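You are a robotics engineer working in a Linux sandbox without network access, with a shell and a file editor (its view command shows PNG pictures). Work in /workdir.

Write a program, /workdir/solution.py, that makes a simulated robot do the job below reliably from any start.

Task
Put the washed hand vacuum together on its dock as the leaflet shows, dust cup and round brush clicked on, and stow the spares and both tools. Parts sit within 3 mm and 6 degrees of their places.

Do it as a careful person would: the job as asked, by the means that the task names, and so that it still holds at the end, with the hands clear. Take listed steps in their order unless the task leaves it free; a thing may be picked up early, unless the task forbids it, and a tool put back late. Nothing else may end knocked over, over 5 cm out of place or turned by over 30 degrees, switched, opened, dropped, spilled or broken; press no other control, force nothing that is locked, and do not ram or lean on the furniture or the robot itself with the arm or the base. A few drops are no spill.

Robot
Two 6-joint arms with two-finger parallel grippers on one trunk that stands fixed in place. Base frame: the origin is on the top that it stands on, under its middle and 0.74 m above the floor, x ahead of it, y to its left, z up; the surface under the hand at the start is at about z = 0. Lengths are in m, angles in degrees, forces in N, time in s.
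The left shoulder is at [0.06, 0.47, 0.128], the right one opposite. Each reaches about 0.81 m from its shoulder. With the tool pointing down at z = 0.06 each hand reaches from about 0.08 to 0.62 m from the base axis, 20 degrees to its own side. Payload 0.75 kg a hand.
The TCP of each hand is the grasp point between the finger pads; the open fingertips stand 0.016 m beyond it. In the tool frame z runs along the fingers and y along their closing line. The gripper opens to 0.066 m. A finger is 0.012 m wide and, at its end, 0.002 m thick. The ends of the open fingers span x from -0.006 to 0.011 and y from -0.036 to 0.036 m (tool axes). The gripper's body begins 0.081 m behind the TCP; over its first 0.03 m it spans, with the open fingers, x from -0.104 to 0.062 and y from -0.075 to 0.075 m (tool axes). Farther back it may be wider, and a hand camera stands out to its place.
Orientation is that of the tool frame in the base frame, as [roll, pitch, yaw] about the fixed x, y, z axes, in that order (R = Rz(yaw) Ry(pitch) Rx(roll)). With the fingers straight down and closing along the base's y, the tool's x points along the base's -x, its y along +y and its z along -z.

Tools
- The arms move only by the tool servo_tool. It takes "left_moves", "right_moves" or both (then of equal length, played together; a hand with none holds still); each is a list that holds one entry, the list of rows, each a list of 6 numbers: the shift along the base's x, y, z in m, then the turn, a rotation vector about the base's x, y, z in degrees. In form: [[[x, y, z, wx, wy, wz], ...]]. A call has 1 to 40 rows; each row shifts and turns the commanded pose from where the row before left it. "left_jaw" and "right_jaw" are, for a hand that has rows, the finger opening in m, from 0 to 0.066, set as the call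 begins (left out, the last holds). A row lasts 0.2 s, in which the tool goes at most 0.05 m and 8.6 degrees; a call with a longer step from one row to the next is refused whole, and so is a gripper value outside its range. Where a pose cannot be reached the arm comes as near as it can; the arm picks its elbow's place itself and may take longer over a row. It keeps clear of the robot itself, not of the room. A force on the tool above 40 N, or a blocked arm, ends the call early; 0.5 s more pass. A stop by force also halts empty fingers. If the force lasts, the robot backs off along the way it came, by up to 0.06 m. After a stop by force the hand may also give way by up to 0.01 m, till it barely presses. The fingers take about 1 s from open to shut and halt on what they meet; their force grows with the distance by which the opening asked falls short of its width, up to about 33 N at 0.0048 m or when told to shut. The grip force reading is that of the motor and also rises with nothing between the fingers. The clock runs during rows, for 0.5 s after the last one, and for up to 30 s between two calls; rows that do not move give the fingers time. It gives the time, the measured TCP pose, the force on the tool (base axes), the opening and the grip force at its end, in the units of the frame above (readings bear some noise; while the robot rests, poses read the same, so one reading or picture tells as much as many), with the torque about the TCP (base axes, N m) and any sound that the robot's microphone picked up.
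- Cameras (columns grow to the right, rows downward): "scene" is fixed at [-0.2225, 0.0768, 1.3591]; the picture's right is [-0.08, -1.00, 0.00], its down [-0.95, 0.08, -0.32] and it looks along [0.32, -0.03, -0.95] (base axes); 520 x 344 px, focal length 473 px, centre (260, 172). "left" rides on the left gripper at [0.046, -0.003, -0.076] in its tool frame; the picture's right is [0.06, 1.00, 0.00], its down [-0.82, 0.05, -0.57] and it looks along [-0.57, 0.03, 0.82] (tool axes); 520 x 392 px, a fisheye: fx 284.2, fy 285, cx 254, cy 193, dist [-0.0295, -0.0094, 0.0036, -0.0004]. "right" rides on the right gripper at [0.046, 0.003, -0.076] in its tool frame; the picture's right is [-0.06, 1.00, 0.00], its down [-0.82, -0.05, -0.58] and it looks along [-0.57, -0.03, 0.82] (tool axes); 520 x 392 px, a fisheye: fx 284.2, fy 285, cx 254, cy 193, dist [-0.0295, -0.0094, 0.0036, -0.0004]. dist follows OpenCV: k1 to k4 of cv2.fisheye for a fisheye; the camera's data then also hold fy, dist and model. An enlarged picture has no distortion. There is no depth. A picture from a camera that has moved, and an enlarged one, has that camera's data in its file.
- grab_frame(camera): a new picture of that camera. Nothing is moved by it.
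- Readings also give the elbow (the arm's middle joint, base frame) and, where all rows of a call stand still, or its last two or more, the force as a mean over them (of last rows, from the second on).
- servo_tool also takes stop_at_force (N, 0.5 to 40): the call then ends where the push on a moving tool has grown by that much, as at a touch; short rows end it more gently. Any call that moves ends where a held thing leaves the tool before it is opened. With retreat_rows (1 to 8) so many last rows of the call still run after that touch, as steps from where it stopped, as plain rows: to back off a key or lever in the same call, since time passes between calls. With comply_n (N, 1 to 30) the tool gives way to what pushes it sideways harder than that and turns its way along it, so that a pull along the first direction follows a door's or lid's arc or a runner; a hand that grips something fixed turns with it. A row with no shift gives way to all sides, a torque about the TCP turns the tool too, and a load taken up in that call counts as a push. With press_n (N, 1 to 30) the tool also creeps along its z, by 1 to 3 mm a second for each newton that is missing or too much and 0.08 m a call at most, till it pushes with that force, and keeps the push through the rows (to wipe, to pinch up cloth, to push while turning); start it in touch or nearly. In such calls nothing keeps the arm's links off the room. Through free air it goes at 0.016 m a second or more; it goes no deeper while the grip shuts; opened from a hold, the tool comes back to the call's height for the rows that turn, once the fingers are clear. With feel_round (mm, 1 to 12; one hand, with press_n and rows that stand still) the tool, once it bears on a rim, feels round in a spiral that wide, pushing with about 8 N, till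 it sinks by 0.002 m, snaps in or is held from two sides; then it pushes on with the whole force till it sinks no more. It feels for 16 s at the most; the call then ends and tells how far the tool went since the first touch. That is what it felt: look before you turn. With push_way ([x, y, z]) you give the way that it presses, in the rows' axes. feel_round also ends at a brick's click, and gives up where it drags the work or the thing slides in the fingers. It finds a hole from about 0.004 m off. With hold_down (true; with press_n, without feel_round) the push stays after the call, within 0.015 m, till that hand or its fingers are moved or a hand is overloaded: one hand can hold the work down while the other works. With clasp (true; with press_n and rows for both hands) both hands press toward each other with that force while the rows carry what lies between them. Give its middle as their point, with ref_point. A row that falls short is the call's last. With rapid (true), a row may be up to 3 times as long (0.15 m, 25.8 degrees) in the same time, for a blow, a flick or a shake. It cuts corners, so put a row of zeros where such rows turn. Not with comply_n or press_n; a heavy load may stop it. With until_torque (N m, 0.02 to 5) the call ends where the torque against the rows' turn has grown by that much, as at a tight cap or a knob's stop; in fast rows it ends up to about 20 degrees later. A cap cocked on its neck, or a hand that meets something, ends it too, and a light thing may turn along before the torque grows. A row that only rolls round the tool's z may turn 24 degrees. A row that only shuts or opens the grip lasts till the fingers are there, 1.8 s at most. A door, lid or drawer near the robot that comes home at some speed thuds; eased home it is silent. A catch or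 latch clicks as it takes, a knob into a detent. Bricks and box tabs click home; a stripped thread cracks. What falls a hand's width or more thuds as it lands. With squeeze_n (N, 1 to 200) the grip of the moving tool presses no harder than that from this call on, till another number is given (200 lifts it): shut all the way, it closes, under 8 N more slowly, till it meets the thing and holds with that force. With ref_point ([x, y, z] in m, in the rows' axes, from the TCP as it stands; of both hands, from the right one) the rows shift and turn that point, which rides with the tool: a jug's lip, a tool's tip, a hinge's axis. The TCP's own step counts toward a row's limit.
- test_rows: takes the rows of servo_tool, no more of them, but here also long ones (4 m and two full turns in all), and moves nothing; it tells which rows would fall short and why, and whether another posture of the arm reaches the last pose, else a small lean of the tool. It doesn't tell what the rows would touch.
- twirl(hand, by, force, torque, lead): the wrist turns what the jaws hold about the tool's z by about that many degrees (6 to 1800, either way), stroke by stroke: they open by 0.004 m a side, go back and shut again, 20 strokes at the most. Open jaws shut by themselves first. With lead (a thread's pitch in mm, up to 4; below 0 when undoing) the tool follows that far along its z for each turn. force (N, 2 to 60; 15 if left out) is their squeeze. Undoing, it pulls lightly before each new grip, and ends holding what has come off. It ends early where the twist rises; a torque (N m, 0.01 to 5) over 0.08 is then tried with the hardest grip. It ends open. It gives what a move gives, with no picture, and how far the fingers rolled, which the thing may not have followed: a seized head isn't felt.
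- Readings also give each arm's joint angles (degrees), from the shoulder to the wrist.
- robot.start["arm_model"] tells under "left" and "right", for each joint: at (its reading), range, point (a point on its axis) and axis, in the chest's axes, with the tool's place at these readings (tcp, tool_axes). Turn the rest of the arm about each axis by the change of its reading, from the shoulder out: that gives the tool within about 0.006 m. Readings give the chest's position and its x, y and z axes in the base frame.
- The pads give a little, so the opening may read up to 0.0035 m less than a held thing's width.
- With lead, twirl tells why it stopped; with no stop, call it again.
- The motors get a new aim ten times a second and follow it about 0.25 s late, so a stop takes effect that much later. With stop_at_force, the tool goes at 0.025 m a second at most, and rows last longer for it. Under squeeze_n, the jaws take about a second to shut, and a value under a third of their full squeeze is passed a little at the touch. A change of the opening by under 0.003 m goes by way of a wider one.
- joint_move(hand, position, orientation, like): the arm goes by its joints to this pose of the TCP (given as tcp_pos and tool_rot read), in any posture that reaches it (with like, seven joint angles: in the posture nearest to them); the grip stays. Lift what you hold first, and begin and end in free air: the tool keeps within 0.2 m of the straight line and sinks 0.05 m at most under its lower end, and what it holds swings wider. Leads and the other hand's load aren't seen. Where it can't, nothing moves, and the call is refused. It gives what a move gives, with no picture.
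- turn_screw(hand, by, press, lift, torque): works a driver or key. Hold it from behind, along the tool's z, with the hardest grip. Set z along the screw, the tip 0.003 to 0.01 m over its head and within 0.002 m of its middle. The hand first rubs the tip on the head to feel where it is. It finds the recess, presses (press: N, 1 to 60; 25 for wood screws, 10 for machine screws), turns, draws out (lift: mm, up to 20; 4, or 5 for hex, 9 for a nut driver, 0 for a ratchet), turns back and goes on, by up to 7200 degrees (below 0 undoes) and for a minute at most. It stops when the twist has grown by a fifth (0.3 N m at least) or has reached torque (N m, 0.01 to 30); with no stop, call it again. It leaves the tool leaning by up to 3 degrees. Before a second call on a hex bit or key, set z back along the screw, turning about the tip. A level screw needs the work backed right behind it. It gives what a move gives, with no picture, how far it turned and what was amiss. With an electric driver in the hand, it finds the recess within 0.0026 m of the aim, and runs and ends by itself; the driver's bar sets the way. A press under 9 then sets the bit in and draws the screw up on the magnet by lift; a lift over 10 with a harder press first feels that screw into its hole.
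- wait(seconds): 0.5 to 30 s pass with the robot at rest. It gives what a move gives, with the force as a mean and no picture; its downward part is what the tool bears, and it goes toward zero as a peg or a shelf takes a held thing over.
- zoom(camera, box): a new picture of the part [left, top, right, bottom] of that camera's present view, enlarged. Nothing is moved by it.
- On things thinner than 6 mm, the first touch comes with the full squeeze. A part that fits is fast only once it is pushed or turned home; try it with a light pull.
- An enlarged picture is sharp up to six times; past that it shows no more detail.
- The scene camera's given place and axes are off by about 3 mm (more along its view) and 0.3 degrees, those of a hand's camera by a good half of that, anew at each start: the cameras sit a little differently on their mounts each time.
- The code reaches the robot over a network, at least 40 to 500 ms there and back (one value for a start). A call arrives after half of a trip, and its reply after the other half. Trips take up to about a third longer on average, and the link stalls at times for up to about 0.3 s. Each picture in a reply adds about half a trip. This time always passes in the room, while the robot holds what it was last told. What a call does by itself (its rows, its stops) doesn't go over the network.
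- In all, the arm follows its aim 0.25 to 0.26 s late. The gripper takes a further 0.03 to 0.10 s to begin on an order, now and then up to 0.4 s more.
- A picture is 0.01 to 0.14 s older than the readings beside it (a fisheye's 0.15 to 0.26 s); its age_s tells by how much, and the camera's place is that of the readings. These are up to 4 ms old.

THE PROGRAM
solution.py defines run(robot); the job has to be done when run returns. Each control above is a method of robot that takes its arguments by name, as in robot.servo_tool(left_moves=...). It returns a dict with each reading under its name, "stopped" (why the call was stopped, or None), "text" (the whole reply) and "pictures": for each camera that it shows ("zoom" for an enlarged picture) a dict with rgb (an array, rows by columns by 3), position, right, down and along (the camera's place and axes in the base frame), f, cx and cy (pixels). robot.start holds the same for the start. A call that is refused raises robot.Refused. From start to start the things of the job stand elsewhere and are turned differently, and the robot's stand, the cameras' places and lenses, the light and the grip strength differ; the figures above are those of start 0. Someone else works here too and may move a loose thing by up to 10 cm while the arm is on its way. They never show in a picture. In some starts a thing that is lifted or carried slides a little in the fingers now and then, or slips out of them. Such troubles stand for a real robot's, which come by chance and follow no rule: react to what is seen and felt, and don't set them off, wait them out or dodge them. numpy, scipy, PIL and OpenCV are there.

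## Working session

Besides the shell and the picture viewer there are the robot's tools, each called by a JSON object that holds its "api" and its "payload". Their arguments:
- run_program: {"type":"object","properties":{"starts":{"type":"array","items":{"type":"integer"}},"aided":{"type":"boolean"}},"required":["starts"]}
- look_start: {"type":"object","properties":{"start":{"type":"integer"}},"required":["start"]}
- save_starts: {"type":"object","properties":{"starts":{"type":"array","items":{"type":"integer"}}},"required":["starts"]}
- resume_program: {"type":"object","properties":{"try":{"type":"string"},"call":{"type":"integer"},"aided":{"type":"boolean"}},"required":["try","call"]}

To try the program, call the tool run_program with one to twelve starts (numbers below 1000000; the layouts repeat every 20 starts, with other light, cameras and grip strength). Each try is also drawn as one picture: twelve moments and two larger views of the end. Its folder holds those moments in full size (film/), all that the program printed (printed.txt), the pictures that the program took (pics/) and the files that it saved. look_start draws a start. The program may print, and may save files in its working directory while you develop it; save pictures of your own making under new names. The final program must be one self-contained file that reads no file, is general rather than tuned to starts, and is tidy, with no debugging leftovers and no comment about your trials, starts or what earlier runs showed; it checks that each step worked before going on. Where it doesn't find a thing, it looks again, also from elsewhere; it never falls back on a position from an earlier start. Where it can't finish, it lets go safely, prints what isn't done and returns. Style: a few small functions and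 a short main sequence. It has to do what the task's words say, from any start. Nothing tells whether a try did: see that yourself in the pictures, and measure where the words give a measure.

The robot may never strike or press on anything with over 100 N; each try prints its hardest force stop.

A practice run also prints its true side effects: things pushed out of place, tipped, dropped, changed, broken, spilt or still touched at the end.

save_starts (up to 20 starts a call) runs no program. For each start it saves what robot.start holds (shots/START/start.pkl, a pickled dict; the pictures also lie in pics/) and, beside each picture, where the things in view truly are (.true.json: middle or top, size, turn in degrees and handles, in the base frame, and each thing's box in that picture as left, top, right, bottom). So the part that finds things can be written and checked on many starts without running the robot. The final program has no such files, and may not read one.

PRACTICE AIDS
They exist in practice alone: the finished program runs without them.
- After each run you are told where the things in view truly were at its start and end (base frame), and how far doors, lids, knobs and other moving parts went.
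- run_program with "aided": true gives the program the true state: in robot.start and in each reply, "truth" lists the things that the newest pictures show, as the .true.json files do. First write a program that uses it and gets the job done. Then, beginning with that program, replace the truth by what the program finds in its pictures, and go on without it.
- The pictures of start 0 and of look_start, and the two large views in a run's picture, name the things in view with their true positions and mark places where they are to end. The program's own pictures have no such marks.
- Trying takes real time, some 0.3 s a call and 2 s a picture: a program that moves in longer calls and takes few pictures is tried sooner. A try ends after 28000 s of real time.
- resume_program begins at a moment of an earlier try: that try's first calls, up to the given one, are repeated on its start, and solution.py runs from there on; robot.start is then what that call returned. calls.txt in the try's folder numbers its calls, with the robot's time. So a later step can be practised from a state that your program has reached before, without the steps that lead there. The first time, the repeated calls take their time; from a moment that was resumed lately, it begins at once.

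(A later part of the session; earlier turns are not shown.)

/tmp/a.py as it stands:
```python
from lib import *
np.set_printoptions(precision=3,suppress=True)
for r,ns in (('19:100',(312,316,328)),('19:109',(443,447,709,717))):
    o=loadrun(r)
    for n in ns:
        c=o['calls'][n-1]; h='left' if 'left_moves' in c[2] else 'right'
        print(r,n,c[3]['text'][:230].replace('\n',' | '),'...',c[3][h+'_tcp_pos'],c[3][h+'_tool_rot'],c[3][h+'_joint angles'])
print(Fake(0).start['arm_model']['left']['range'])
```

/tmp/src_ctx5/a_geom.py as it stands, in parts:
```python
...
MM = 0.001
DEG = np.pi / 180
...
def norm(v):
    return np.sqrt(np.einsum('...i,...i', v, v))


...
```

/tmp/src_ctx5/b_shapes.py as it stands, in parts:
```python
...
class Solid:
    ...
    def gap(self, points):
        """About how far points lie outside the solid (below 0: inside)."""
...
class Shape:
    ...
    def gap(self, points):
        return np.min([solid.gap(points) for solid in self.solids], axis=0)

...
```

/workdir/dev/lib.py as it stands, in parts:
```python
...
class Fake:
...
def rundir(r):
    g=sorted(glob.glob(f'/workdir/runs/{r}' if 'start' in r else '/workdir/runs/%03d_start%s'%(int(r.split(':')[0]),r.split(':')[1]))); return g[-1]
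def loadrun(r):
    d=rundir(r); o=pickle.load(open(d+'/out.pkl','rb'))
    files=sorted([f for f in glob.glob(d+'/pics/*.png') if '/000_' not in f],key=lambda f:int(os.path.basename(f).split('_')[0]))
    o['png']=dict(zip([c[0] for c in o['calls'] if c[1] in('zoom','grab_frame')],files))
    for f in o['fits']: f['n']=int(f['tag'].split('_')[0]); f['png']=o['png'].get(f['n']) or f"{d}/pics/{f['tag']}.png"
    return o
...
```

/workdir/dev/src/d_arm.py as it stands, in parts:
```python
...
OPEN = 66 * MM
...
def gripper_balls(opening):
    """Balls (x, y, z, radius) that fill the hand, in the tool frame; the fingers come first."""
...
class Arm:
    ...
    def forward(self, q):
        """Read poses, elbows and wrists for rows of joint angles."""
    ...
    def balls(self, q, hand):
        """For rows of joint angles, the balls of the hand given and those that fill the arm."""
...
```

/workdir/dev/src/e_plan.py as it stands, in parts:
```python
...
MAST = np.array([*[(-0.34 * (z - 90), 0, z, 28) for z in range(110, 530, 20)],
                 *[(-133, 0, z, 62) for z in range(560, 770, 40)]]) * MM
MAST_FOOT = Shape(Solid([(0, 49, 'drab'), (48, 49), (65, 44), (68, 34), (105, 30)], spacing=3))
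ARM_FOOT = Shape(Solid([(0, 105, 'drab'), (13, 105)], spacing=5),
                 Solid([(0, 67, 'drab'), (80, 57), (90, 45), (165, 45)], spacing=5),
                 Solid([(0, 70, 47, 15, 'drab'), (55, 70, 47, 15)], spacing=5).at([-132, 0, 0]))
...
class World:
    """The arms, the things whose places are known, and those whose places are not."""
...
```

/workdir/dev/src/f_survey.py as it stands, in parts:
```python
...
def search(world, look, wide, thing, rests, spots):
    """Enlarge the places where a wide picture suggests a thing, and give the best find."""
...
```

{"api": "run_program", "payload": {"starts": [100,101,102,103], "aided": true}}

```text
start 100: the program ran to its end; ended at 165 s after 452 calls; force stops 0; side effects: none; picture: runs/020_start100/film.png
truly, at the start (base frame, m): charging dock middle [0.348, 0.056, 0.026], turned -70.0 degrees; motor unit middle [0.271, 0.321, 0.067], turned -169.0 degrees; scent disc middle [0.177, 0.055, 0.006], turned 124.0 degrees; pleated filter middle [0.192, 0.304, 0.028], turned 110.0 degrees; mesh guard middle [0.512, -0.278, 0.026], turned 123.0 degrees; spare battery middle [0.135, -0.169, 0.031], turned -19.0 degrees; pleated filter middle [0.128, 0.228, 0.028], turned 161.0 degrees; crevice tool middle [0.308, -0.173, 0.058], turned 11.0 degrees; upholstery tool middle [0.463, -0.208, 0.03], turned -87.0 degrees; dust cup middle [0.098, 0.034, 0.053], turned -85.0 degrees; round dusting brush middle [0.221, -0.228, 0.028], turned -166.0 degrees; leaflet middle [0.583, 0.04, 0.133], turned -90.0 degrees
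truly, at the end (base frame, m): charging dock middle [0.348, 0.056, 0.026], turned -70.0 degrees; motor unit middle [0.271, 0.321, 0.067], turned -169.0 degrees; scent disc middle [0.177, 0.055, 0.006], turned 124.0 degrees; pleated filter middle [0.192, 0.304, 0.028], turned 110.0 degrees; mesh guard middle [0.512, -0.278, 0.026], turned 123.0 degrees; spare battery middle [0.135, -0.169, 0.031], turned -19.0 degrees; pleated filter middle [0.128, 0.228, 0.028], turned 161.0 degrees; crevice tool middle [0.308, -0.173, 0.058], turned 11.0 degrees; upholstery tool middle [0.463, -0.208, 0.03], turned -87.0 degrees; dust cup middle [0.098, 0.034, 0.053], turned -85.0 degrees; round dusting brush middle [0.221, -0.228, 0.028], turned -166.0 degrees
every row is in reach
every row is in reach
right hand would fall short: row 8 (row 8: the arm would meet the robot's body; short by 0.033 m and 5.0 degrees; no clear posture reaches the last pose from here)
every row is in reach
calls 452 sim 8 real 162 cpu 2

start 101: the program ran to its end; ended at 101 s after 452 calls; force stops 0; side effects: none; picture: runs/020_start101/film.png
truly, at the start (base frame, m): charging dock middle [0.33, 0.05, 0.026], turned -86.0 degrees; motor unit middle [0.186, 0.061, 0.067], turned -115.0 degrees; scent disc middle [0.178, -0.065, 0.006], turned -32.0 degrees; pleated filter middle [0.139, 0.244, 0.028], turned 131.0 degrees; mesh guard middle [0.305, -0.256, 0.026], turned 91.0 degrees; spare battery middle [0.34, -0.167, 0.031], turned 76.0 degrees; pleated filter middle [0.308, 0.364, 0.028], turned -179.0 degrees; crevice tool middle [0.108, 0.022, 0.058], turned 103.0 degrees; upholstery tool middle [0.426, -0.334, 0.03], turned -113.0 degrees; dust cup middle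 [0.488, 0.221, 0.053], turned 102.0 degrees; round dusting brush middle [0.147, -0.207, 0.028], turned 42.0 degrees; leaflet middle [0.546, -0.066, 0.133], turned -83.0 degrees
truly, at the end (base frame, m): charging dock middle [0.33, 0.05, 0.026], turned -86.0 degrees; motor unit middle [0.186, 0.061, 0.067], turned -115.0 degrees; scent disc middle [0.178, -0.065, 0.006], turned -32.0 degrees; pleated filter middle [0.139, 0.244, 0.028], turned 131.0 degrees; mesh guard middle [0.305, -0.256, 0.026], turned 91.0 degrees; spare battery middle [0.34, -0.167, 0.031], turned 76.0 degrees; pleated filter middle [0.308, 0.364, 0.028], turned -179.0 degrees; crevice tool middle [0.108, 0.022, 0.058], turned 103.0 degrees; upholstery tool middle [0.426, -0.334, 0.03], turned -113.0 degrees; dust cup middle [0.488, 0.221, 0.053], turned 102.0 degrees; round dusting brush middle [0.147, -0.207, 0.028], turned 42.0 degrees
right hand would fall short: row 8 (row 8: the arm would meet the robot's body; short by 0.036 m and 9.0 degrees; no clear posture reaches the last pose from here; it does with the tool turned by [-26.0, -16.0, 0.0] degrees about the base axes)
every row is in reach
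every row is in reach
every row is in reach
calls 452 sim 8 real 128 cpu 2

start 102: the program ran to its end; ended at 120 s after 452 calls; force stops 0; side effects: none; picture: runs/020_start102/film.png
truly, at the start (base frame, m): charging dock middle [0.352, 0.112, 0.026], turned -87.0 degrees; motor unit middle [0.218, 0.276, 0.067], turned 2.0 degrees; scent disc middle [0.378, -0.139, 0.006], turned 21.0 degrees; pleated filter middle [0.375, 0.309, 0.028], turned -118.0 degrees; mesh guard middle [0.225, 0.182, 0.026], turned 108.0 degrees; spare battery middle [0.241, 0.102, 0.031], turned 34.0 degrees; pleated filter middle [0.472, 0.191, 0.028], turned 76.0 degrees; crevice tool middle [0.129, -0.019, 0.058], turned -68.0 degrees; upholstery tool middle [0.253, -0.004, 0.03], turned 0.0 degrees; dust cup middle [0.503, 0.443, 0.053], turned 11.0 degrees; round dusting brush middle [0.454, -0.211, 0.028], turned -12.0 degrees; leaflet middle [0.618, 0.103, 0.133], turned -89.0 degrees
truly, at the end (base frame, m): charging dock middle [0.352, 0.112, 0.026], turned -87.0 degrees; motor unit middle [0.218, 0.276, 0.067], turned 2.0 degrees; scent disc middle [0.378, -0.139, 0.006], turned 21.0 degrees; pleated filter middle [0.375, 0.309, 0.028], turned -118.0 degrees; mesh guard middle [0.225, 0.182, 0.026], turned 108.0 degrees; spare battery middle [0.241, 0.102, 0.031], turned 34.0 degrees; pleated filter middle [0.472, 0.191, 0.028], turned 76.0 degrees; crevice tool middle [0.129, -0.019, 0.058], turned -68.0 degrees; upholstery tool middle [0.253, -0.004, 0.03], turned 0.0 degrees; dust cup middle [0.503, 0.443, 0.053], turned 11.0 degrees; round dusting brush middle [0.454, -0.211, 0.028], turned -12.0 degrees
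every row is in reach
left hand would fall short: row 7, 8 (row 7: the arm would meet the robot's body; short by 0.011 m and 3.0 degrees; no clear posture reaches the last pose from here)
every row is in reach
every row is in reach
calls 452 sim 8 real 139 cpu 2

start 103: the program ran to its end; ended at 157 s after 452 calls; force stops 0; side effects: none; picture: runs/020_start103/film.png
truly, at the start (base frame, m): charging dock middle [0.334, -0.06, 0.026], turned -90.0 degrees; motor unit middle [0.366, 0.159, 0.067], turned -124.0 degrees; scent disc middle [0.445, 0.13, 0.006], turned -98.0 degrees; pleated filter middle [0.225, 0.034, 0.028], turned 153.0 degrees; mesh guard middle [0.432, -0.283, 0.026], turned -143.0 degrees; spare battery middle [0.156, 0.049, 0.031], turned 25.0 degrees; pleated filter middle [0.35, 0.348, 0.028], turned -63.0 degrees; crevice tool middle [0.295, -0.368, 0.058], turned 112.0 degrees; upholstery tool middle [0.157, -0.255, 0.03], turned -141.0 degrees; dust cup middle [0.192, 0.203, 0.053], turned -158.0 degrees; round dusting brush middle [0.441, 0.012, 0.028], turned -174.0 degrees; leaflet middle [0.583, -0.06, 0.133], turned -90.0 degrees
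truly, at the end (base frame, m): charging dock middle [0.334, -0.06, 0.026], turned -90.0 degrees; motor unit middle [0.366, 0.159, 0.067], turned -124.0 degrees; scent disc middle [0.445, 0.13, 0.006], turned -98.0 degrees; pleated filter middle [0.225, 0.034, 0.028], turned 153.0 degrees; mesh guard middle [0.432, -0.283, 0.026], turned -143.0 degrees; spare battery middle [0.156, 0.049, 0.031], turned 25.0 degrees; pleated filter middle [0.35, 0.348, 0.028], turned -63.0 degrees; crevice tool middle [0.295, -0.368, 0.058], turned 112.0 degrees; upholstery tool middle [0.157, -0.255, 0.03], turned -141.0 degrees; dust cup middle [0.192, 0.203, 0.053], turned -158.0 degrees; round dusting brush middle [0.441, 0.012, 0.028], turned -174.0 degrees
every row is in reach
every row is in reach
every row is in reach
every row is in reach
calls 452 sim 8 real 160 cpu 2
```

```bash
cd /workdir/dev; export OPENBLAS_NUM_THREADS=1; cat > /tmp/ko.py <<'E'
from lib import *
import re,collections
np.set_printoptions(precision=0,suppress=True)
w=World(Fake(0)); D=[]
for a in w.arms: a.error=a.error*0
for s in (100,101,102,103):
    o=pickle.load(open(rundir('20:%d'%s)+'/out.pkl','rb'))
    for n,name,q,text in o['kept']:
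        m=re.search(r'fall short: row ([\d, ]+)\((.*?): (.*?);',text)
        D.append((w.arms[name=='right'],q,bool(m and '8' in m[1]),m[3] if m else text[:30],text))
print(collections.Counter((d[2],d[3]) for d in D))
F=[]
for arm,q,bad,why,text in D:
    T,el,wr=arm.forward(q[None]); T=T[0]; B=arm.balls(q[None],gripper_balls(OPEN))[0]; H=B[:len(gripper_balls(OPEN))]
    foot=(ARM_FOOT.gap(H[:,:3]-arm.shoulder*[1,1,0])-H[:,3]).min()
    mast=min((MAST_FOOT.gap(B[:,:3])-B[:,3]).min(),(cdist(B[:,:3],MAST[:,:3])-MAST[:,3]-B[:,3:]).min())
    F.append([bad,foot/MM,mast/MM,q[2]/DEG,norm(wr[0]-arm.shoulder)/MM,norm(T[:3,3]-arm.shoulder)/MM])
F=np.array(F)
def table(sel,col,bins):
    for a,b in zip(bins,bins[1:]):
        m=sel&(F[:,col]>=a)&(F[:,col]<b); print('%d-%d: %d/%d'%(a,b,F[m,0].sum(),m.sum()),end='  ')
    print()
E
cat /tmp/ko.py - > /tmp/a.py <<'E'
table(F[:,2]>120,1,[-100,0,10,20,30,40,50,60,70,80,90,100,120,150,999])
table(F[:,1]>150,2,[-100,0,10,20,30,40,50,60,70,80,90,100,120,150,999])
table(F[:,2]>120,3,[0,100,120,130,135,140,145,150,155,160,180])
E
python3 - < /tmp/a.py
```

```text
Counter({(False, 'every row is in reach'): 1634, (True, "the arm would meet the robot's body"): 166})
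-100-0: 65/71  0-10: 36/41  10-20: 23/40  20-30: 19/50  30-40: 7/41  40-50: 3/49  50-60: 0/51  60-70: 0/42  70-80: 0/47  80-90: 0/53  90-100: 0/59  100-120: 0/112  120-150: 0/124  150-999: 0/362  
-100-0: 0/2  0-10: 5/56  10-20: 2/47  20-30: 1/46  30-40: 4/49  40-50: 0/65  50-60: 0/50  60-70: 0/49  70-80: 0/56  80-90: 0/48  90-100: 0/30  100-120: 0/80  120-150: 0/84  150-999: 0/278  
0-100: 0/198  100-120: 0/286  120-130: 1/214  130-135: 12/111  135-140: 18/105  140-145: 35/88  145-150: 41/77  150-155: 28/43  155-160: 18/20  160-180: 0/0  
```

```bash
cd /workdir/dev; export OPENBLAS_NUM_THREADS=1; cat /tmp/ko.py - > /tmp/a.py <<'E'
sel=[i for i in range(len(D)) if F[i,2]>120 and F[i,1]<120]
Hs=np.array([D[i][0].balls(D[i][1][None],gripper_balls(OPEN))[0][:-14]-np.r_[D[i][0].shoulder*[1,1,0],0] for i in sel]); y=F[sel,0]>0
res=[]
for zc in np.arange(0.04,0.2,0.01):
  for first in (0,32):
    d=(np.hypot(norm(Hs[:,first:,:2]),(Hs[:,first:,2]-zc).clip(0))-Hs[:,first:,3]).min(1)
    err=[((d<r)!=y).sum() for r in np.arange(0.03,0.15,0.002)]
    res.append((min(err),zc*1000,first,30+2*np.argmin(err),d[y].max()*1000,np.percentile(d[y],95)*1000,((d<d[y].max())&~y).sum()))
print(len(y),y.sum()); print(np.array(sorted(res))[:10])
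for i in range(len(D)):
    if F[i,0] and F[i,1]>150:
        T=D[i][0].forward(D[i][1][None])[0][0]; print(D[i][0].name,T[:3,3]/MM,T[:3,2]*100,F[i,2].round(),D[i][4][28:110])
E
python3 - < /tmp/a.py; cat /workdir/runs/018_start{0,5,9,10,11}/log.txt | grep follow | sed 's/[][]/ /g' | awk '{d=sqrt($5^2+$6^2+$7^2); h[int(d/3)]++} END{for(i=0;i<12;i++) printf "%d:%d ", i*3,h[i]; print ""}'
```

```text
Counter({(False, 'every row is in reach'): 1634, (True, "the arm would meet the robot's body"): 166})
656 153
[[ 36.  40.   0. 108. 138. 115. 120.]
 [ 39.  50.   0.  98. 138. 113. 149.]
 [ 41.  60.   0. 102. 138. 111. 171.]
 [ 44.  70.   0. 100. 138. 106. 194.]
 [ 46.  60.  32. 116. 155. 134. 167.]
 [ 46.  70.  32. 104. 154. 126. 196.]
 [ 46.  80.  32. 102. 154. 119. 214.]
 [ 47.  80.   0.  98. 138. 102. 210.]
 [ 50.  40.  32. 128. 166. 151. 160.]
 [ 50.  50.  32. 114. 158. 143. 155.]]
right [-52. -92.  26.] [ 57. -35. -74.] 4.0  row 7, 8 (row 7: the arm would meet the robot's body; short by 0.047 m and 5.0 de
right [-52.  93. 115.] [ 73.  50. -46.] 3.0  row 7, 8 (row 7: the arm would meet the robot's body; short by 0.049 m and 6.0 de
right [-45. -89. 113.] [ 87.  36. -34.] 34.0  row 7, 8 (row 7: the arm would meet the robot's body; short by 0.031 m and 6.0 de
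left [-48. 103.  26.] [ 38.  -9. -92.] 30.0 row 7, 8 (row 7: the arm would meet the robot's body; short by 0.014 m and 1.0 deg
right [ -41. -103.  164.] [ 91.   0. -42.] 28.0  row 7, 8 (row 7: the arm would meet the robot's body; short by 0.037 m and 6.0 de
left [-15.  65.  74.] [ 22. -84. -49.] 18.0 row 8 (row 8: the arm would meet the robot's body; short by 0.054 m and 9.0 degree
left [-31. 123. 114.] [ 85.  18. -50.] 33.0 row 7, 8 (row 7: the arm would meet the robot's body; short by 0.039 m and 7.0 deg
left [-45.  80. 113.] [ 76. -54. -35.] 33.0 row 7, 8 (row 7: the arm would meet the robot's body; short by 0.009 m and 2.0 deg
right [-40. -71. 164.] [ 79.  38. -48.] 10.0  row 7, 8 (row 7: the arm would meet the robot's body; short by 0.011 m and 2.0 de
left [ 59. 159.  73.] [ 70.  61. -37.] 4.0 row 8 (row 8: the arm would meet the robot's body; short by 0.063 m and 19.0 degre
right [-16. -69.  46.] [ 30.  61. -73.] 10.0  row 8 (row 8: the arm would meet the robot's body; short by 0.047 m and 7.0 degre
left [-31. 111.  25.] [ 76.  16. -63.] 17.0 row 7, 8 (row 7: the arm would meet the robot's body; short by 0.058 m and 8.0 deg
0:1025 3:201 6:38 9:19 12:13 15:5 18:1 21:0 24:0 27:0 30:0 33:0 
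```

```bash
cd /workdir/dev; P="FIND|fetch|closed| at |sight|TROUBLE|FELL|DROP|lifted|STOP"; ./lg 19:104 275 440 "$P" | tail -32 | cut -c1-150; echo; ./lg 19:111 750 900 "$P" | tail -12| cut -c1-150
```

```text
358 sight right crevice 0.25 150 [-0.61 0.3 -0.3 0.0 -0.1 -0.0]
358 TROUBLE the crevice is not where it was
372 FIND crevice 371_scene [1.03, 0.0, 0.0] [197.53 -296.92 12.2] 95.5 59.8 crevice xyz [199, -297, 12] yaw 62.0 tilt 95 foot -12
375 sight right dock 0.68 1444 [0.84 1.6 5.5 0.6 -0.3 -0.3]
376 FIND crevice 375_right [1.07, 0.0, 0.0] [196.35 -299.03 14.9] 91.4 160.5 crevice xyz [199, -297, 12] yaw 62.0 tilt 95 foot -12
376 fetch crevice 4.61 1.58 right 0.0 0.0 50.0 41.42
379 sight right crevice 0.36 152 [-0.55 1.7 -1.8 -0.0 -0.0 0.7]
381 at [10.59 -6.23 32.5 -0.1 -0.1 0.1] crevice xyz [199, -297, 12] yaw 62.0 tilt 95 foot -12
382 sight right crevice 0.33 158 [-1.44 0.2 -0.2 0.1 0.1 0.1]
384 at [2.65 -2.6 10.97 -0.1 -0.0 0.0] crevice xyz [199, -297, 12] yaw 62.0 tilt 95 foot -12
385 sight right crevice 0.24 150 [-0.03 0.1 0.5 0.3 0.3 0.3]
385 TROUBLE the crevice is not where it was
399 FIND crevice 398_scene [1.02, 0.0, 0.0] [197.44 -296.73 12.5] 95.3 59.9 crevice xyz [199, -297, 12] yaw 62.0 tilt 95 foot -12
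402 sight right dock 0.68 1447 [0.98 1.2 5.0 0.5 -0.2 -0.3]
403 FIND crevice 402_right [1.07, 0.0, 0.0] [196.52 -298.99 14.8] 91.7 164.1 crevice xyz [199, -297, 12] yaw 62.0 tilt 95 foot -12
403 fetch crevice 4.79 1.76 right 0.0 0.0 50.0 41.79
406 sight right crevice 0.36 152 [-0.93 1.5 -1.6 -0.0 -0.0 0.5]
408 at [11.25 -6.04 32.6 0.0 0.0 0.2] crevice xyz [199, -297, 12] yaw 62.0 tilt 95 foot -12
409 sight right crevice 0.33 158 [-0.68 0.6 -0.4 0.1 0.0 0.0]
411 at [3.06 -2.25 11.1 -0.0 0.0 -0.3] crevice xyz [199, -297, 12] yaw 62.0 tilt 95 foot -12
412 sight right crevice 0.24 150 [-0.02 0.1 0.7 0.4 0.2 0.0]
412 TROUBLE the crevice is not where it was
426 FIND crevice 425_scene [1.03, 0.0, 0.0] [197.46 -296.74 12.5] 95.3 59.9 crevice xyz [199, -297, 12] yaw 62.0 tilt 95 foot -12
429 sight right dock 0.68 1455 [1.14 0.9 4.6 0.5 -0.2 -0.2]
430 FIND crevice 429_right [1.07, 0.0, 0.0] [196.5 -299.13 14.93] 91.9 164.1 crevice xyz [199, -297, 12] yaw 62.0 tilt 95 foot -12
430 fetch crevice 4.81 1.78 right 0.0 0.0 50.0 41.91
433 sight right crevice 0.36 152 [-0.7 1.72 -1.5 -0.0 -0.0 0.5]
435 at [10.37 -6.97 32.3 -0.2 0.0 0.0] crevice xyz [199, -297, 12] yaw 62.0 tilt 95 foot -12
436 sight right crevice 0.32 154 [-0.78 0.6 -0.6 0.1 0.0 0.0]
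438 at [3.57 -2.13 10.3 -0.2 -0.1 0.1] crevice xyz [199, -297, 12] yaw 62.0 tilt 95 foot -12
439 sight right crevice 0.24 156 [-0.57 0.2 0.4 0.4 0.3 0.0]
439 TROUBLE the crevice is not where it was

857 FIND crevice 854_scene [0.79, 0.0, 0.0] [46.5 -43.38 12.2] 96.86 -112.0 crevice xyz [53, -48, 51] yaw 50.0 tilt 46 foot -4
860 sight right dock 0.67 898 [-0.27 0.4 -0.5 0.0 0. 0.0]
863 FIND crevice 860_right [0.81, 0.0, 0.0] [65.26 -18.9 12.39] 98.7 41.5 crevice xyz [53, -48, 51] yaw 50.0 tilt 46 foot -4
863 fetch crevice 41.06 7.96 right 0.0 0.0 80.0 18.73
866 sight right crevice 0.13 101 [-2.18 -1.5 -1.0 -0.0 0.0 -0.5]
866 TROUBLE the crevice is not where it was
882 FIND crevice 878_scene [0.7, 0.0, 0.0, 0.89] [60.15 -48.2 65.3] 32.2 -101.3 crevice xyz [53, -48, 50] yaw 49.0 tilt 47 foot -4
885 sight right dock 0.69 1063 [0.01 1.0 -0.2 0.1 -0.1 0.0]
889 FIND crevice 885_right [0.77, 0.0, 0.0] [58.16 -23.94 12.0] 97.5 50.6 crevice xyz [52, -49, 50] yaw 48.0 tilt 47 foot -5
889 fetch crevice 41.14 8.11 right 0.0 0.0 80.0 17.50
892 sight right crevice 0.14 85 [-5.47 -10.7 1.3 -0.2 0.0 -1.6]
892 TROUBLE the crevice is not where it was
```

```bash
cd /workdir/dev; cat showbest.py; ./lg 19:104 376 376 | cut -c1-100 | head -30; python3 showbest.py 3 0.55 19:104:372 19:104:376 19:104:385 19:111:855 19:111:861 19:111:866
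```

```text
from lib import *
# showbest.py cols scale run:start:call ...   (best fit of the picture, and the known things)
ims=[]; O={}
for spec in sys.argv[3:]:
    r,n=spec.rsplit(':',1); o=O[r]=O.get(r) or loadrun(r)
    F=[f for f in o['fits'] if f['n']==int(n)]
    if not F:
        im=cv2.resize(cv2.imread(o['png'][int(n)]),None,fx=2,fy=2); cv2.putText(im,spec,(100,30),0,1,(0,0,255),2); ims.append(im); continue
    f=max(F,key=lambda f:f['score']); v=fview(f); im=None
    for s,T in unn(f['others']): im=draw(v,[(s,np.eye(4))],T,[],im=im,col=(255,0,255))
    im=draw(v,unn(f['things']),f['T'],unn(f['others']),im=im); cv2.putText(im,'%s %s %.2f'%(spec,f['things'][0][0],f['score']),(100,30),0,1,(0,0,255),2); ims.append(im)
mont(ims,int(sys.argv[1]),'/tmp/m.png',float(sys.argv[2]))
376 appraise crevice 0.73 135 0.86 [196.4 -299.0 14.9] 91.7 -32.49
376 appraise crevice 0.57 138 0.89 [197.3 -295.7 11.7] 95.0 -29.00
376 appraise crevice 0.32 147 0.66 [192.7 -295.5 14.4] 91.2 136.48
376 appraise crevice 0.73 135 0.85 [196.3 -299.0 14.9] 91.4 -32.77
376 appraise crevice 0.38 137 0.68 [191.0 -293.5 12.1] 94.4 135.30
376 appraise crevice 0.32 140 0.67 [190.5 -293.5 14.2] 91.2 136.31
376 appraise crevice 0.50 104 0.61 [174.9 -280.6 11.6] 97.3 -29.44
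376 appraise crevice 0.38 137 0.68 [190.7 -293.4 12.3] 95.1 134.57
376 appraise crevice 0 0 0.31 [144. -268. 57.55] 0.0 0.00
376 appraise crevice 0.09 34 0.23 [136.5 -270.2 57.5] 0.0 174.93
376 appraise crevice 0 0 0.37 [144. -268. 57.55] 0.0 0.00
376 appraise crevice 0.10 25 0.13 [135.4 -263.9 57.5] 0.0 169.47
376 place crevice 72 [196. -300. 0.] 1.07
376 FIND crevice 375_right [1.07, 0.0, 0.0] [196.35 -299.03 14.9] 91.4 160.5 crevice xyz [199, -297,
376 fetch crevice 4.61 1.58 right 0.0 0.0 50.0 41.42
```

View /tmp/m.png

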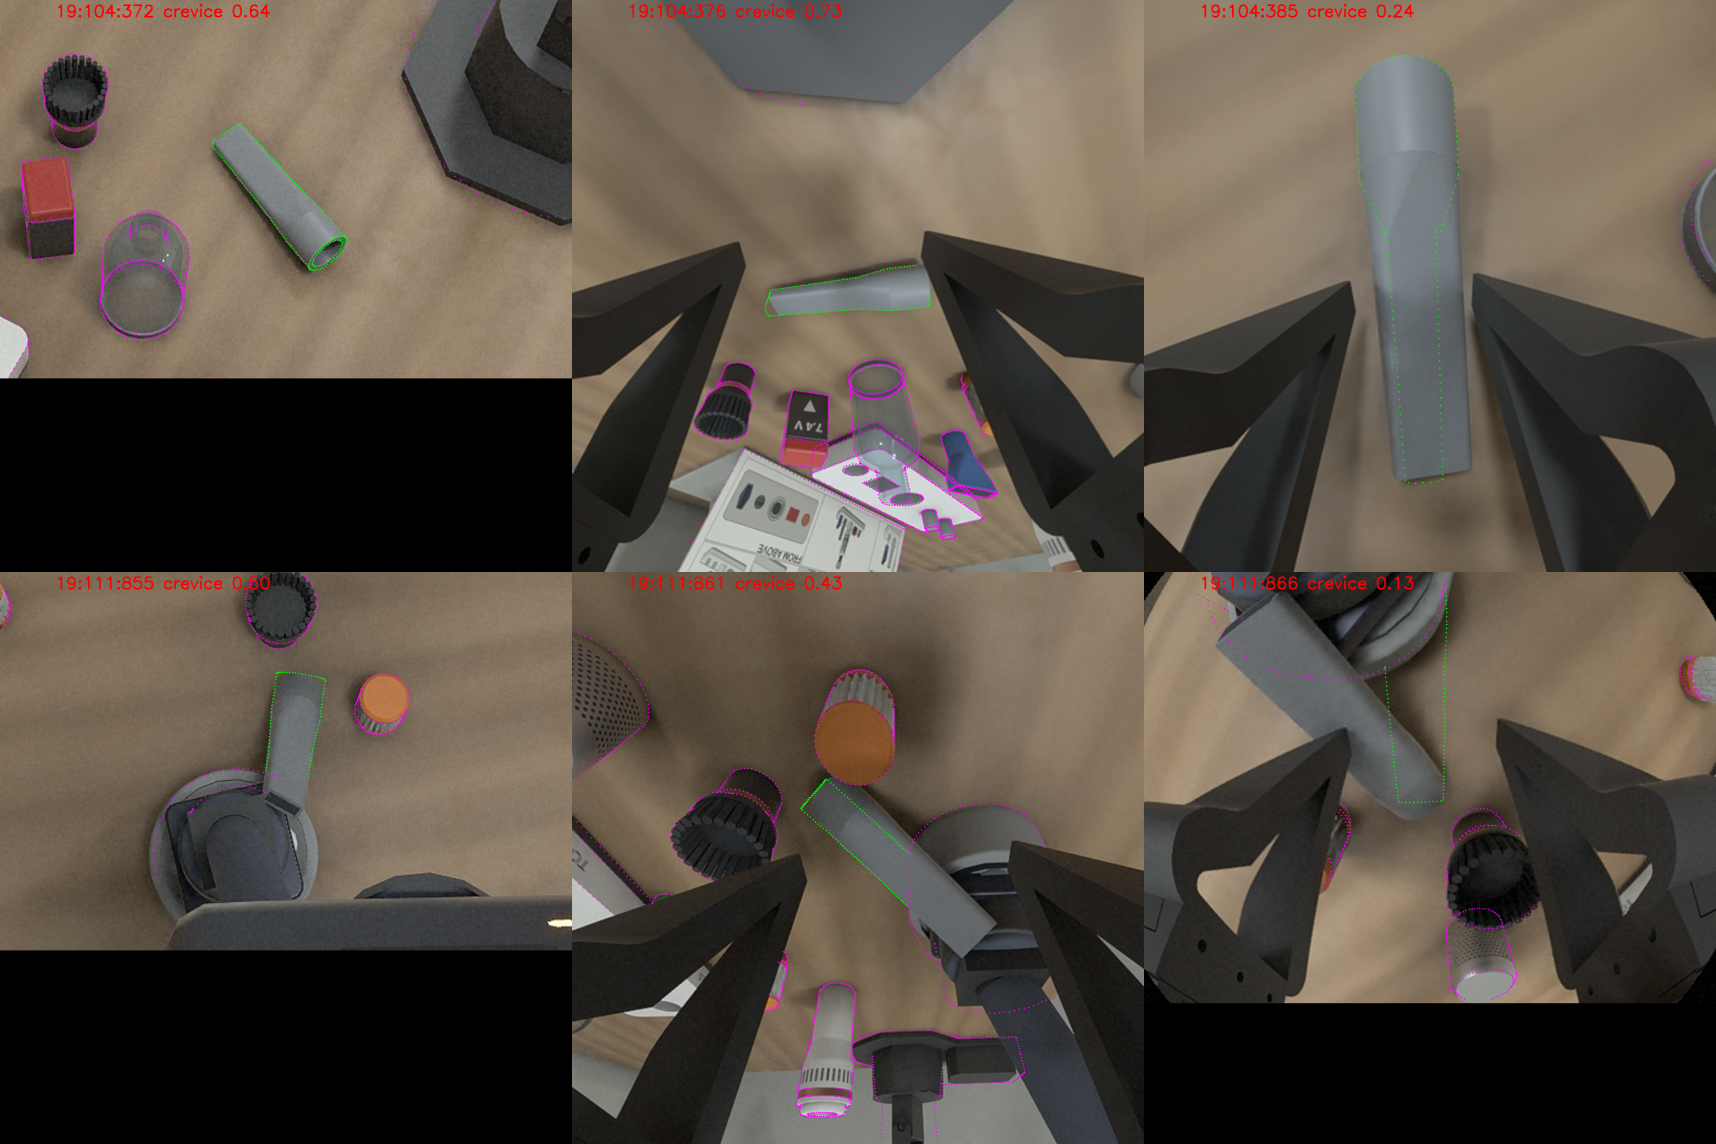

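```bash
cd /workdir/dev; P="FIND|fetch|closed|TROUBLE|FELL|DROP|lifted|STOP|viewpoint"; ./lg 19:103 197 415 "$P" | cut -c1-150; echo; ./lg 19:103 612 772 "fetch|closed|TROUBLE|FELL|DROP|lifted|STOP" | cut -c1-150; echo; ./lg 19:103 772 860 "$P" | cut -c1-150
```

```text
210 closed 39.30 [-0.87 1.6 -0.9 0.1 0.0 0.0] [1.4 -3.6 0.6]
212 lifted 39.30 [-2.35 0.8 0.1 -0.0 -0.2 0.1] battery xyz [156, 49, 70] yaw 25.0 tilt 0 foot 39
213 DROP battery [198.06 56.49 96.5]
228 FIND battery 227_scene [0.92, 0.0, 0.0] [88.26 256.72 20.1] 92.4 173.5 battery xyz [147, 145, 20] yaw 106.0 tilt 90 foot 0
228 FELL battery xyz [147, 145, 20] yaw 106.0 tilt 90 foot 0
229 viewpoint (0, 0, 0, 0) 0.00 0.00
232 FIND battery 231_left [0.0, 0.0, 0.0, 0.0] battery xyz [147, 145, 20] yaw 106.0 tilt 90 foot 0
232 TROUBLE the battery is not where it seemed to be
248 FIND battery 244_scene [0.77, 0.0, 0.0] [88.27 282.29 19.6] 92.4 169.2 battery xyz [147, 145, 20] yaw 106.0 tilt 90 foot 0
248 viewpoint (0, 0, 0, 0) 0.00 0.00
250 FIND battery 250_left [0.0, 0.0, 0.0, 0.0] battery xyz [147, 145, 20] yaw 106.0 tilt 90 foot 0
250 TROUBLE the battery is not where it seemed to be
267 FIND battery 262_scene [0.7, 0.0, 0.0, 0.89] [71.45 180.9 45.4] 147.2 90.5 battery xyz [147, 145, 20] yaw 106.0 tilt 90 foot 0
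267 viewpoint (0, 0, 0, 0) 0.00 0.00
270 FIND battery 269_left [0.89, 0.0, 0.0] [153.83 147.86 21.4] 89.5 54.2 battery xyz [147, 145, 20] yaw 106.0 tilt 90 foot 0
270 fetch battery 36.23 5.23 left 0.0 0.0 90.0 0.76
279 closed 61.40 [-0.55 1.1 -1.0 0.3 0.2 -0.0] [-0.2 0.3 5.5]
281 lifted 61.40 [0.1 1.64 -1.0 -0.5 -0.0 -0.1] battery xyz [147, 144, 60] yaw 113.0 tilt 90 foot 39
304 viewpoint (0, 0, 0, 0) 0.00 0.00
307 FIND battery 306_left [1.01, 0.0, 0.0] [139.53 59.16 21.3] 90.1 65.9 battery xyz [133, 57, 20] yaw 180.0 tilt 90 foot 0
307 fetch battery 32.51 1.23 left 0.0 0.0 90.0 0.33
317 closed 29.50 [0.02 -0.3 -0.0 0.0 0.0 -0.2] [-1.3 -0.3 6.3]
319 lifted 29.50 [-0.03 1.4 -0.0 -0.8 -0.1 0.2] battery xyz [134, 56, 61] yaw -166.0 tilt 90 foot 41
344 viewpoint (0, 0, 0, 0) 0.00 0.00
347 FIND battery 346_left [0.97, 0.0, 0.0] [137.68 51.7 21.47] 90.0 115.7 battery xyz [132, 49, 20] yaw -149.0 tilt 90 foot 0
347 fetch battery 32.36 1.08 left 0.0 0.0 90.0 0.75
358 closed 29.50 [-1.44 -1.1 -0.0 0.3 0.3 -0.2] [0.2 2.1 0.5]
360 lifted 29.50 [1.18 1.0 -0.1 -0.1 -0.2 0.9] battery xyz [132, 47, 60] yaw -76.0 tilt 90 foot 40
385 viewpoint (0, 0, 0, 0) 0.00 0.00
388 FIND battery 387_left [0.97, 0.0, 0.0] [135.73 49.13 21.3] 90.0 116.2 battery xyz [130, 47, 20] yaw -148.0 tilt 90 foot 0
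388 fetch battery 32.36 1.08 left 0.0 0.0 90.0 0.84
398 closed 29.50 [0.29 1.4 -2. 0.4 0.1 0.2] [-0.2 1.3 5.2]
400 lifted 29.50 [-1.42 1.1 -1.5 -0.4 -0.6 0.1] battery xyz [130, 45, 61] yaw -79.0 tilt 90 foot 41

624 closed 54.90 [1.07 1.7 0.3 0.2 -0.0 0.1] [-1.2 -0.1 0.6]
626 lifted 54.90 [1.64 0.8 -0.0 0.0 0.4 -0.3] upholstery xyz [156, -253, 71] yaw -141.0 tilt 0 foot 41
627 DROP upholstery [260.45 -222.12 120.3]
641 FELL upholstery xyz [267, -242, 15] yaw 59.0 tilt 99 foot -6
645 fetch upholstery 38.11 4.53 right 0.0 0.0 90.0 7.58
657 closed 54.70 [-0. 0.59 0.0 -0.1 -0.0 -0.4] [-3.8 -3.4 1.3]
659 lifted 54.70 [0.03 -0.2 0.6 -0.4 -0.2 -0.1] upholstery xyz [269, -242, 55] yaw 55.0 tilt 99 foot 35
685 fetch upholstery 15.75 9.02 right 0.0 0.0 70.0 28.37
690 STOPPED stopped in row 4 (right hand): the force on the tool passed its limit at 47 N (the readings are from after the stop); the commanded pose i
690 TROUBLE the arm was stopped on its way
704 fetch upholstery 34.34 1.07 right 0.0 0.0 90.0 8.44
714 closed 30.00 [-0.81 -0.7 0.0 -0.0 -0.2 0.1] [2. 0.2 2.4]
716 lifted 30.00 [-1.66 -0.2 0.2 0.4 -0.2 -1.0] upholstery xyz [187, -298, 56] yaw -177.0 tilt 99 foot 36
746 fetch upholstery 10.48 3.75 right 0.0 0.0 70.0 28.27
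755 closed 54.90 [-1.16 -0.4 0.0 -0.2 -0.0 0.0] [0.5 0.1 5.4]
757 lifted 54.90 [-1.61 -0.2 0.3 -0.0 -1.4 -0.6] upholstery xyz [190, -301, 55] yaw -151.0 tilt 99 foot 35

785 closed 37.60 [1.06 -1.0 0.7 -0.0 -0.2 0.0] [5.2 3.3 0.6]
787 lifted 37.60 [1. 0.09 0.0 -0.1 0.0 -0.1] guard xyz [432, -284, 66] yaw -143.0 tilt 0 foot 40
788 DROP guard [431.44 -198.58 93.9]
802 FIND guard 801_scene [1.08, 0.0, 0.0] [420.74 -155.68 18.5] 88.8 97.6 guard xyz [416, -156, 19] yaw -178.0 tilt 89 foot -7
802 FELL guard xyz [416, -156, 19] yaw -178.0 tilt 89 foot -7
803 viewpoint (0, 0, 0, 0) 0.01 0.01
806 FIND guard 805_right [0.95, 0.0, 0.0] [420.52 -156.5 18.81] 88.8 85.2 guard xyz [416, -156, 19] yaw -178.0 tilt 89 foot -7
806 fetch guard 34.58 1.53 right 0.0 0.0 90.0 1.18
815 closed 48.50 [0.07 -0. -0.9 0.1 0.1 0.0] [-2.9 -1.6 3.8]
817 lifted 48.50 [-0.26 -1.3 -0.9 0.0 0.3 -0.2] guard xyz [418, -158, 60] yaw -178.0 tilt 89 foot 35
842 viewpoint (0, 0, 0, 0) 0.00 0.00
847 FIND guard 844_right [0.49, 0.0, 0.0, 0.54] [192.58 -302.3 22.7] 34.5 -105.0 guard xyz [186, -303, 19] yaw -59.0 tilt 90 foot -8
847 TROUBLE the guard is not where it seemed to be
```

```bash
cd /workdir/dev; ./lg 19:103 685 692 . xxx | grep -v appraise | cut -c1-170; P="FIND|fetch|closed|TROUBLE|FELL|DROP|lifted|STOP|viewpoint| way| at "; ./lg 19:109 164 262 "$P" xxx | cut -c1-150;  python3 showbest.py 3 0.55 19:103:227 19:103:228 19:103:688 19:103:844 19:103:845 19:103:846
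```

```text
685 place upholstery 72 [188. -296. 0.] 0.98
685 FIND upholstery 684_right [0.98, 0.0, 0.0] [190.64 -297.1 16.51] 98.3 -175.5 upholstery xyz [185, -298, 15] yaw 178.0 tilt 99 foot -6
685 fetch upholstery 15.75 9.02 right 0.0 0.0 70.0 28.37
685 way 1 48 -3.00
686 follow 6 [0.79 -0.55 -1.6 0.1 -0.1 -0.4] [0.2 0.4 0.2 -0.1 -0.4 0.0] [1. -1.]
687 sight right upholstery 0.92 117 [-0.96 0.5 -1.2 0.1 0.1 0.1]
688 follow 2 [-0.06 -0.75 -0.5 -0.0 0.2 0.0] [0.2 0.4 0.2 -0.1 -0.4 0.0] [1. 1.]
688 at [8.28 -0.54 33.2 0. 0.2 0.0] upholstery xyz [185, -298, 15] yaw 178.0 tilt 99 foot -6
689 sight right upholstery 0.90 115 [-0.54 -0.0 0.1 0.1 0.3 -0.0]
690 STOPPED stopped in row 4 (right hand): the force on the tool passed its limit at 47 N (the readings are from after the stop); the commanded pose is now the measured o
690 TROUBLE the arm was stopped on its way
691 follow 6 [0.9 1.03 -1.1 0.37 -0.6 0.3] [0.2 0.4 0.2 -0.1 -0.2 0.1] [-1. -1.]
691 way 6 36 -1.86
692 follow 13 [2.77 2.44 -2.4 0.3 0.1 0.4] [0.1 0.2 0.3 -0.2 -0.2 0.2] [1. -1.]
165 way 1 56 -4.28
168 at [0.68 5.59 34.1 0.4 -0.1 -0.3] cup xyz [6, 251, 53] yaw -29.0 tilt 0 foot 0
170 at [-0.39 1.64 12.4 0.3 -0.2 0.0] cup xyz [6, 251, 53] yaw -29.0 tilt 0 foot 0
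172 at [0.35 -0.48 0.1 0.1 0.1 -0.0] cup xyz [6, 251, 53] yaw -29.0 tilt 0 foot 0
173 at [0.12 -0.59 0.1 0.2 0.0 0.0] cup xyz [6, 251, 53] yaw -29.0 tilt 0 foot 0
174 closed 20.90 [-0.08 -0.3 -0.9 0.4 0.0 0.0] [0. 0.4 4.1]
176 lifted 20.90 [-0.14 0.3 -0.4 0.1 0.2 0.0] cup xyz [7, 250, 94] yaw -29.0 tilt 0 foot 41
176 way 1 40 -3.00
177 DROP cup [124.88 90.83 173.4]
179 way 1 36 -20.00
194 FIND cup 192_scene [0.82, 0.0, 0.0] [-57.43 362.85 28.7] 93.0 17.0 cup xyz [-68, 365, 27] yaw -69.0 tilt 90 foot -2
194 FELL cup xyz [-68, 365, 27] yaw -69.0 tilt 90 foot -2
195 viewpoint (0, 0, 0, 0) 0.00 0.00
195 way 1 36 -17.51
198 FIND cup 197_left [0.94, 0.0, 0.0] [-58.72 362.07 27.1] 90.4 34.3 cup xyz [-68, 365, 27] yaw -69.0 tilt 90 foot -2
198 fetch cup 4.78 1.41 left 0.0 0.0 50.0 40.49
199 way 1 36 -13.47
202 at [-11.1 -3.54 33.63 0.3 0.1 0.0] cup xyz [-68, 365, 27] yaw -69.0 tilt 90 foot -2
204 at [-3.25 -1.58 12.2 0.0 -0. 0.1] cup xyz [-68, 365, 27] yaw -69.0 tilt 90 foot -2
206 at [0.31 0.26 0.2 0.0 0.0 -0.0] cup xyz [-68, 365, 27] yaw -69.0 tilt 90 foot -2
207 at [0.19 0.11 0.0 0.2 0.0 -0.0] cup xyz [-68, 365, 27] yaw -69.0 tilt 90 foot -2
208 closed 21.60 [0.6 0.21 -0.3 0.2 -0.0 -0.0] [-2. 0. 5.1]
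210 lifted 21.60 [0.07 0.8 -0.7 -0.3 1.3 -0.0] cup xyz [-69, 364, 67] yaw -69.0 tilt 89 foot 37
210 way 42 42 26.19
210 TROUBLE there is no clear way
210 way 1 35 -7.70
211 STOPPED stopped in row 3 (left hand): the force on the tool passed its limit at 55 N (the readings are from after the stop); the commanded pose is
211 TROUBLE the arm was stopped on its way
211 way 1 35 -20.00
212 STOPPED stopped in row 3 (left hand): the force on the tool passed its limit at 55 N (the readings are from after the stop); the commanded pose is
212 TROUBLE the arm was stopped on its way
212 way 1 35 -20.00
213 STOPPED stopped in row 3 (left hand): the force on the tool passed its limit at 41 N (the readings are from after the stop); the commanded pose is
213 TROUBLE the arm was stopped on its way
213 way 1 30 -20.00
225 way 17 36 -2.30
240 way 16 42 -3.23
242 way 2 42 -3.00
246 at [1.37 5.61 36.8 -0.2 -0.2 -0.0] crevice xyz [356, -2, 58] yaw -96.0 tilt 0 foot 0
248 at [-0.41 2.66 9.5 0.3 -0.0 -0.2] crevice xyz [356, -2, 58] yaw -96.0 tilt 0 foot 0
252 at [-0.49 0.33 2.6 -0.2 -0.0 -0.0] crevice xyz [356, -2, 58] yaw -96.0 tilt 0 foot 0
256 at [0.54 0.21 -0.5 0.1 0.0 -0.0] crevice xyz [356, -2, 58] yaw -96.0 tilt 0 foot 0
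257 closed 10.30 [0.44 0.2 0.0 0.0 -0.0 -0.1] [-0.3 2.4 -0.1]
259 lifted 10.30 [-0.96 -0.4 -0.1 0.5 -0.2 -0.5] crevice xyz [357, -2, 100] yaw -96.0 tilt 0 foot 42
259 way 1 56 -2.22
260 DROP crevice [297.04 52.97 78.3]
262 way 1 48 -20.00Traceback (most recent call last):
  File "/workdir/dev/showbest.py", line 8, in <module>
    im=cv2.resize(cv2.imread(o['png'][int(n)]),None,fx=2,fy=2); cv2.putText(im,spec,(100,30),0,1,(0,0,255),2); ims.append(im); continue
                             ~~~~~~~~^^^^^^^^
KeyError: 688
```

View /tmp/m.png

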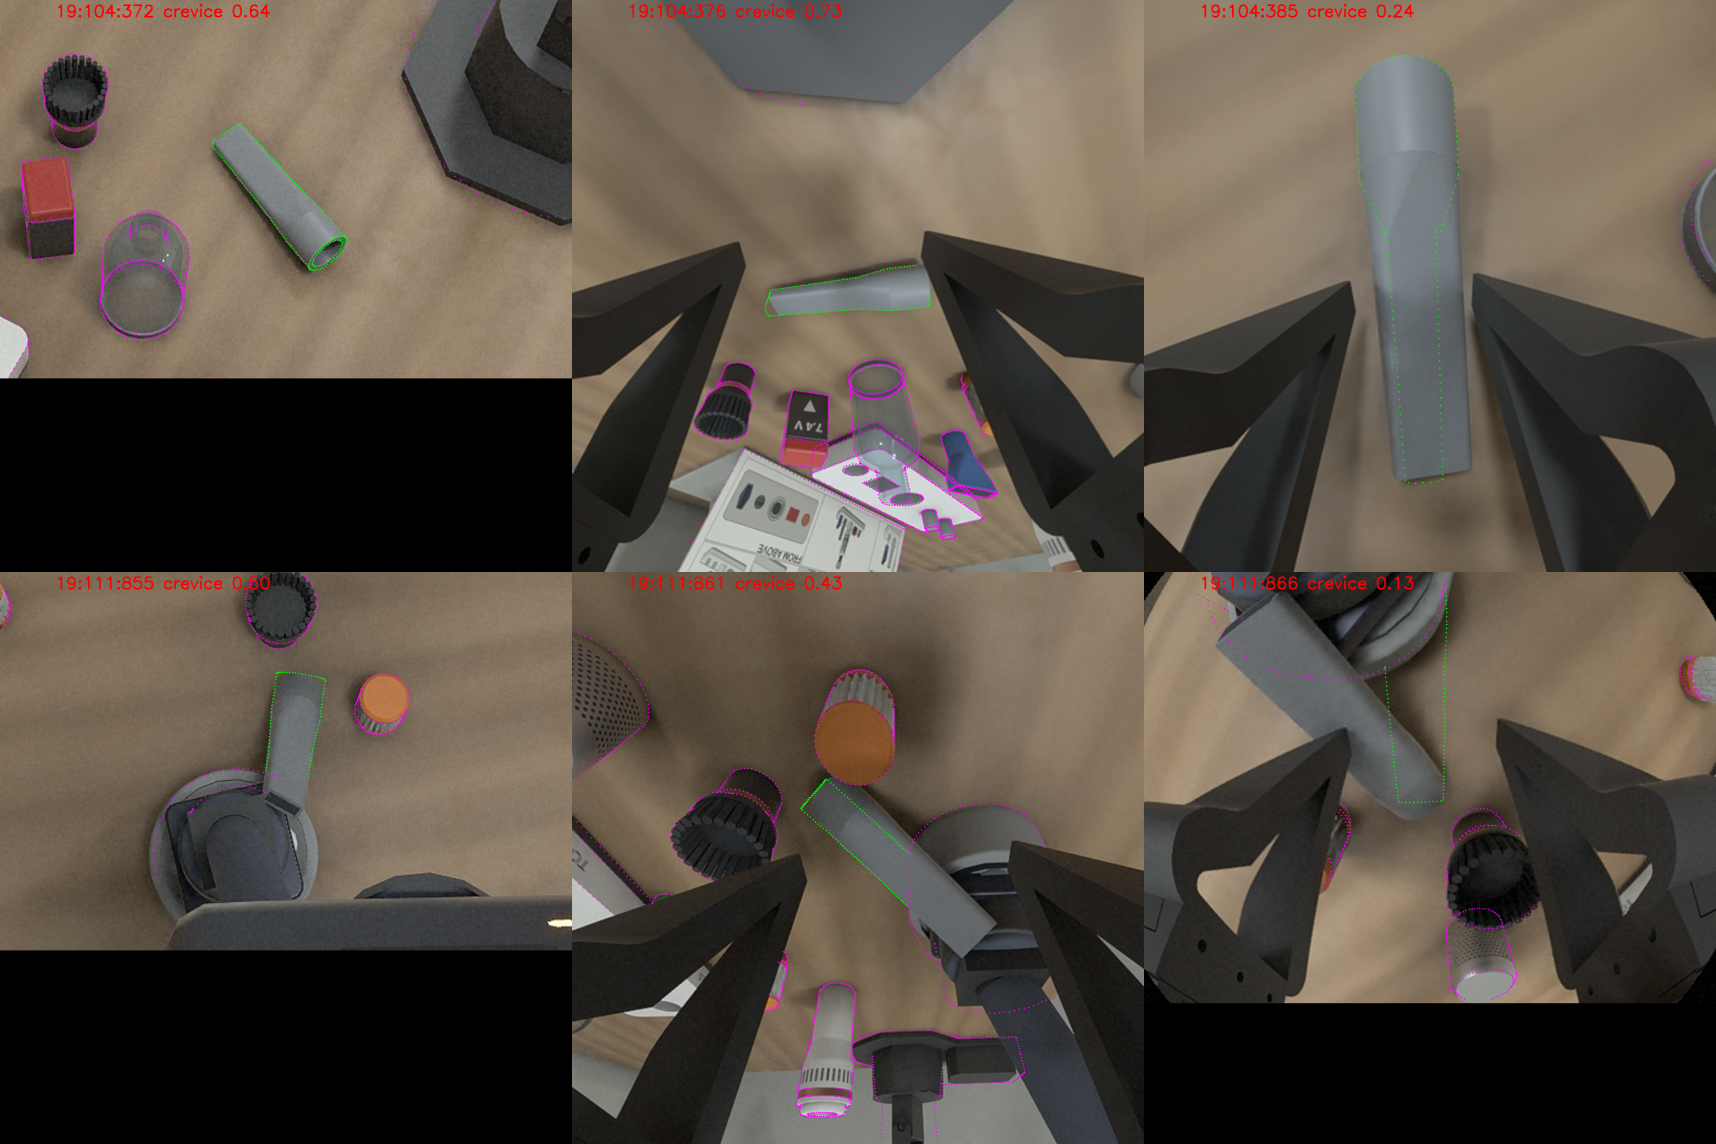

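```bash
cd /workdir/dev; rm /tmp/m.png; python3 showbest.py 3 0.5 19:103:227 19:103:228 19:103:689 19:103:844 19:103:845 19:109:210; cat > /tmp/a.py <<'E'
from lib import *
for r,ns in (('19:103',(688,690)),('19:109',(209,211,212))):
    o=loadrun(r)
    for n in ns:
        c=o['calls'][n-1]; h='left' if 'left_moves' in c[2] else 'right'
        print(r,n,[c[3][h+k] for k in ('_tcp_pos','_tool_rot','_joint angles','_wrist_force','_wrist_torque')],c[3].get('heard'))
E
python3 - < /tmp/a.py
```

```text
19:103 688 [[0.2245, -0.2942, 0.0533], [176.1, -29.1, -178.7], [32.1, 4.2, 0.0, 126.5, 18.7, 73.8, 22.6], [0.4, -0.9, 1.9], [-0.09, 0.13, 0.04]] None
19:103 690 [[0.2249, -0.2922, 0.0442], [177.1, -27.7, 178.7], [32.8, 4.7, 0.0, 127.5, 18.7, 70.8, 25.0], [-1.2, -1.1, 3.2], [-0.28, -0.44, -0.07]] None
19:109 209 [[-0.1179, 0.3557, 0.073], [-176.4, -39.0, 21.7], [149.3, 8.5, 0.0, 120.3, -2.1, 90.3, -7.0], [0.5, 0.4, -4.7], [-0.13, 0.23, 0.03]] None
19:109 211 [[-0.1083, 0.3602, 0.0988], [-177.8, -33.3, 20.9], [149.8, -0.3, 0.0, 123.1, -2.9, 90.5, -7.9], [-1.6, -1.9, 0.9], [0.03, -0.34, -0.21]] None
19:109 212 [[-0.1033, 0.3639, 0.1228], [-179.7, -27.5, 20.0], [150.9, -8.1, 0.0, 124.5, -3.9, 90.8, -8.2], [-4.4, -5.4, 5.7], [0.02, -0.37, -0.28]] None
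```

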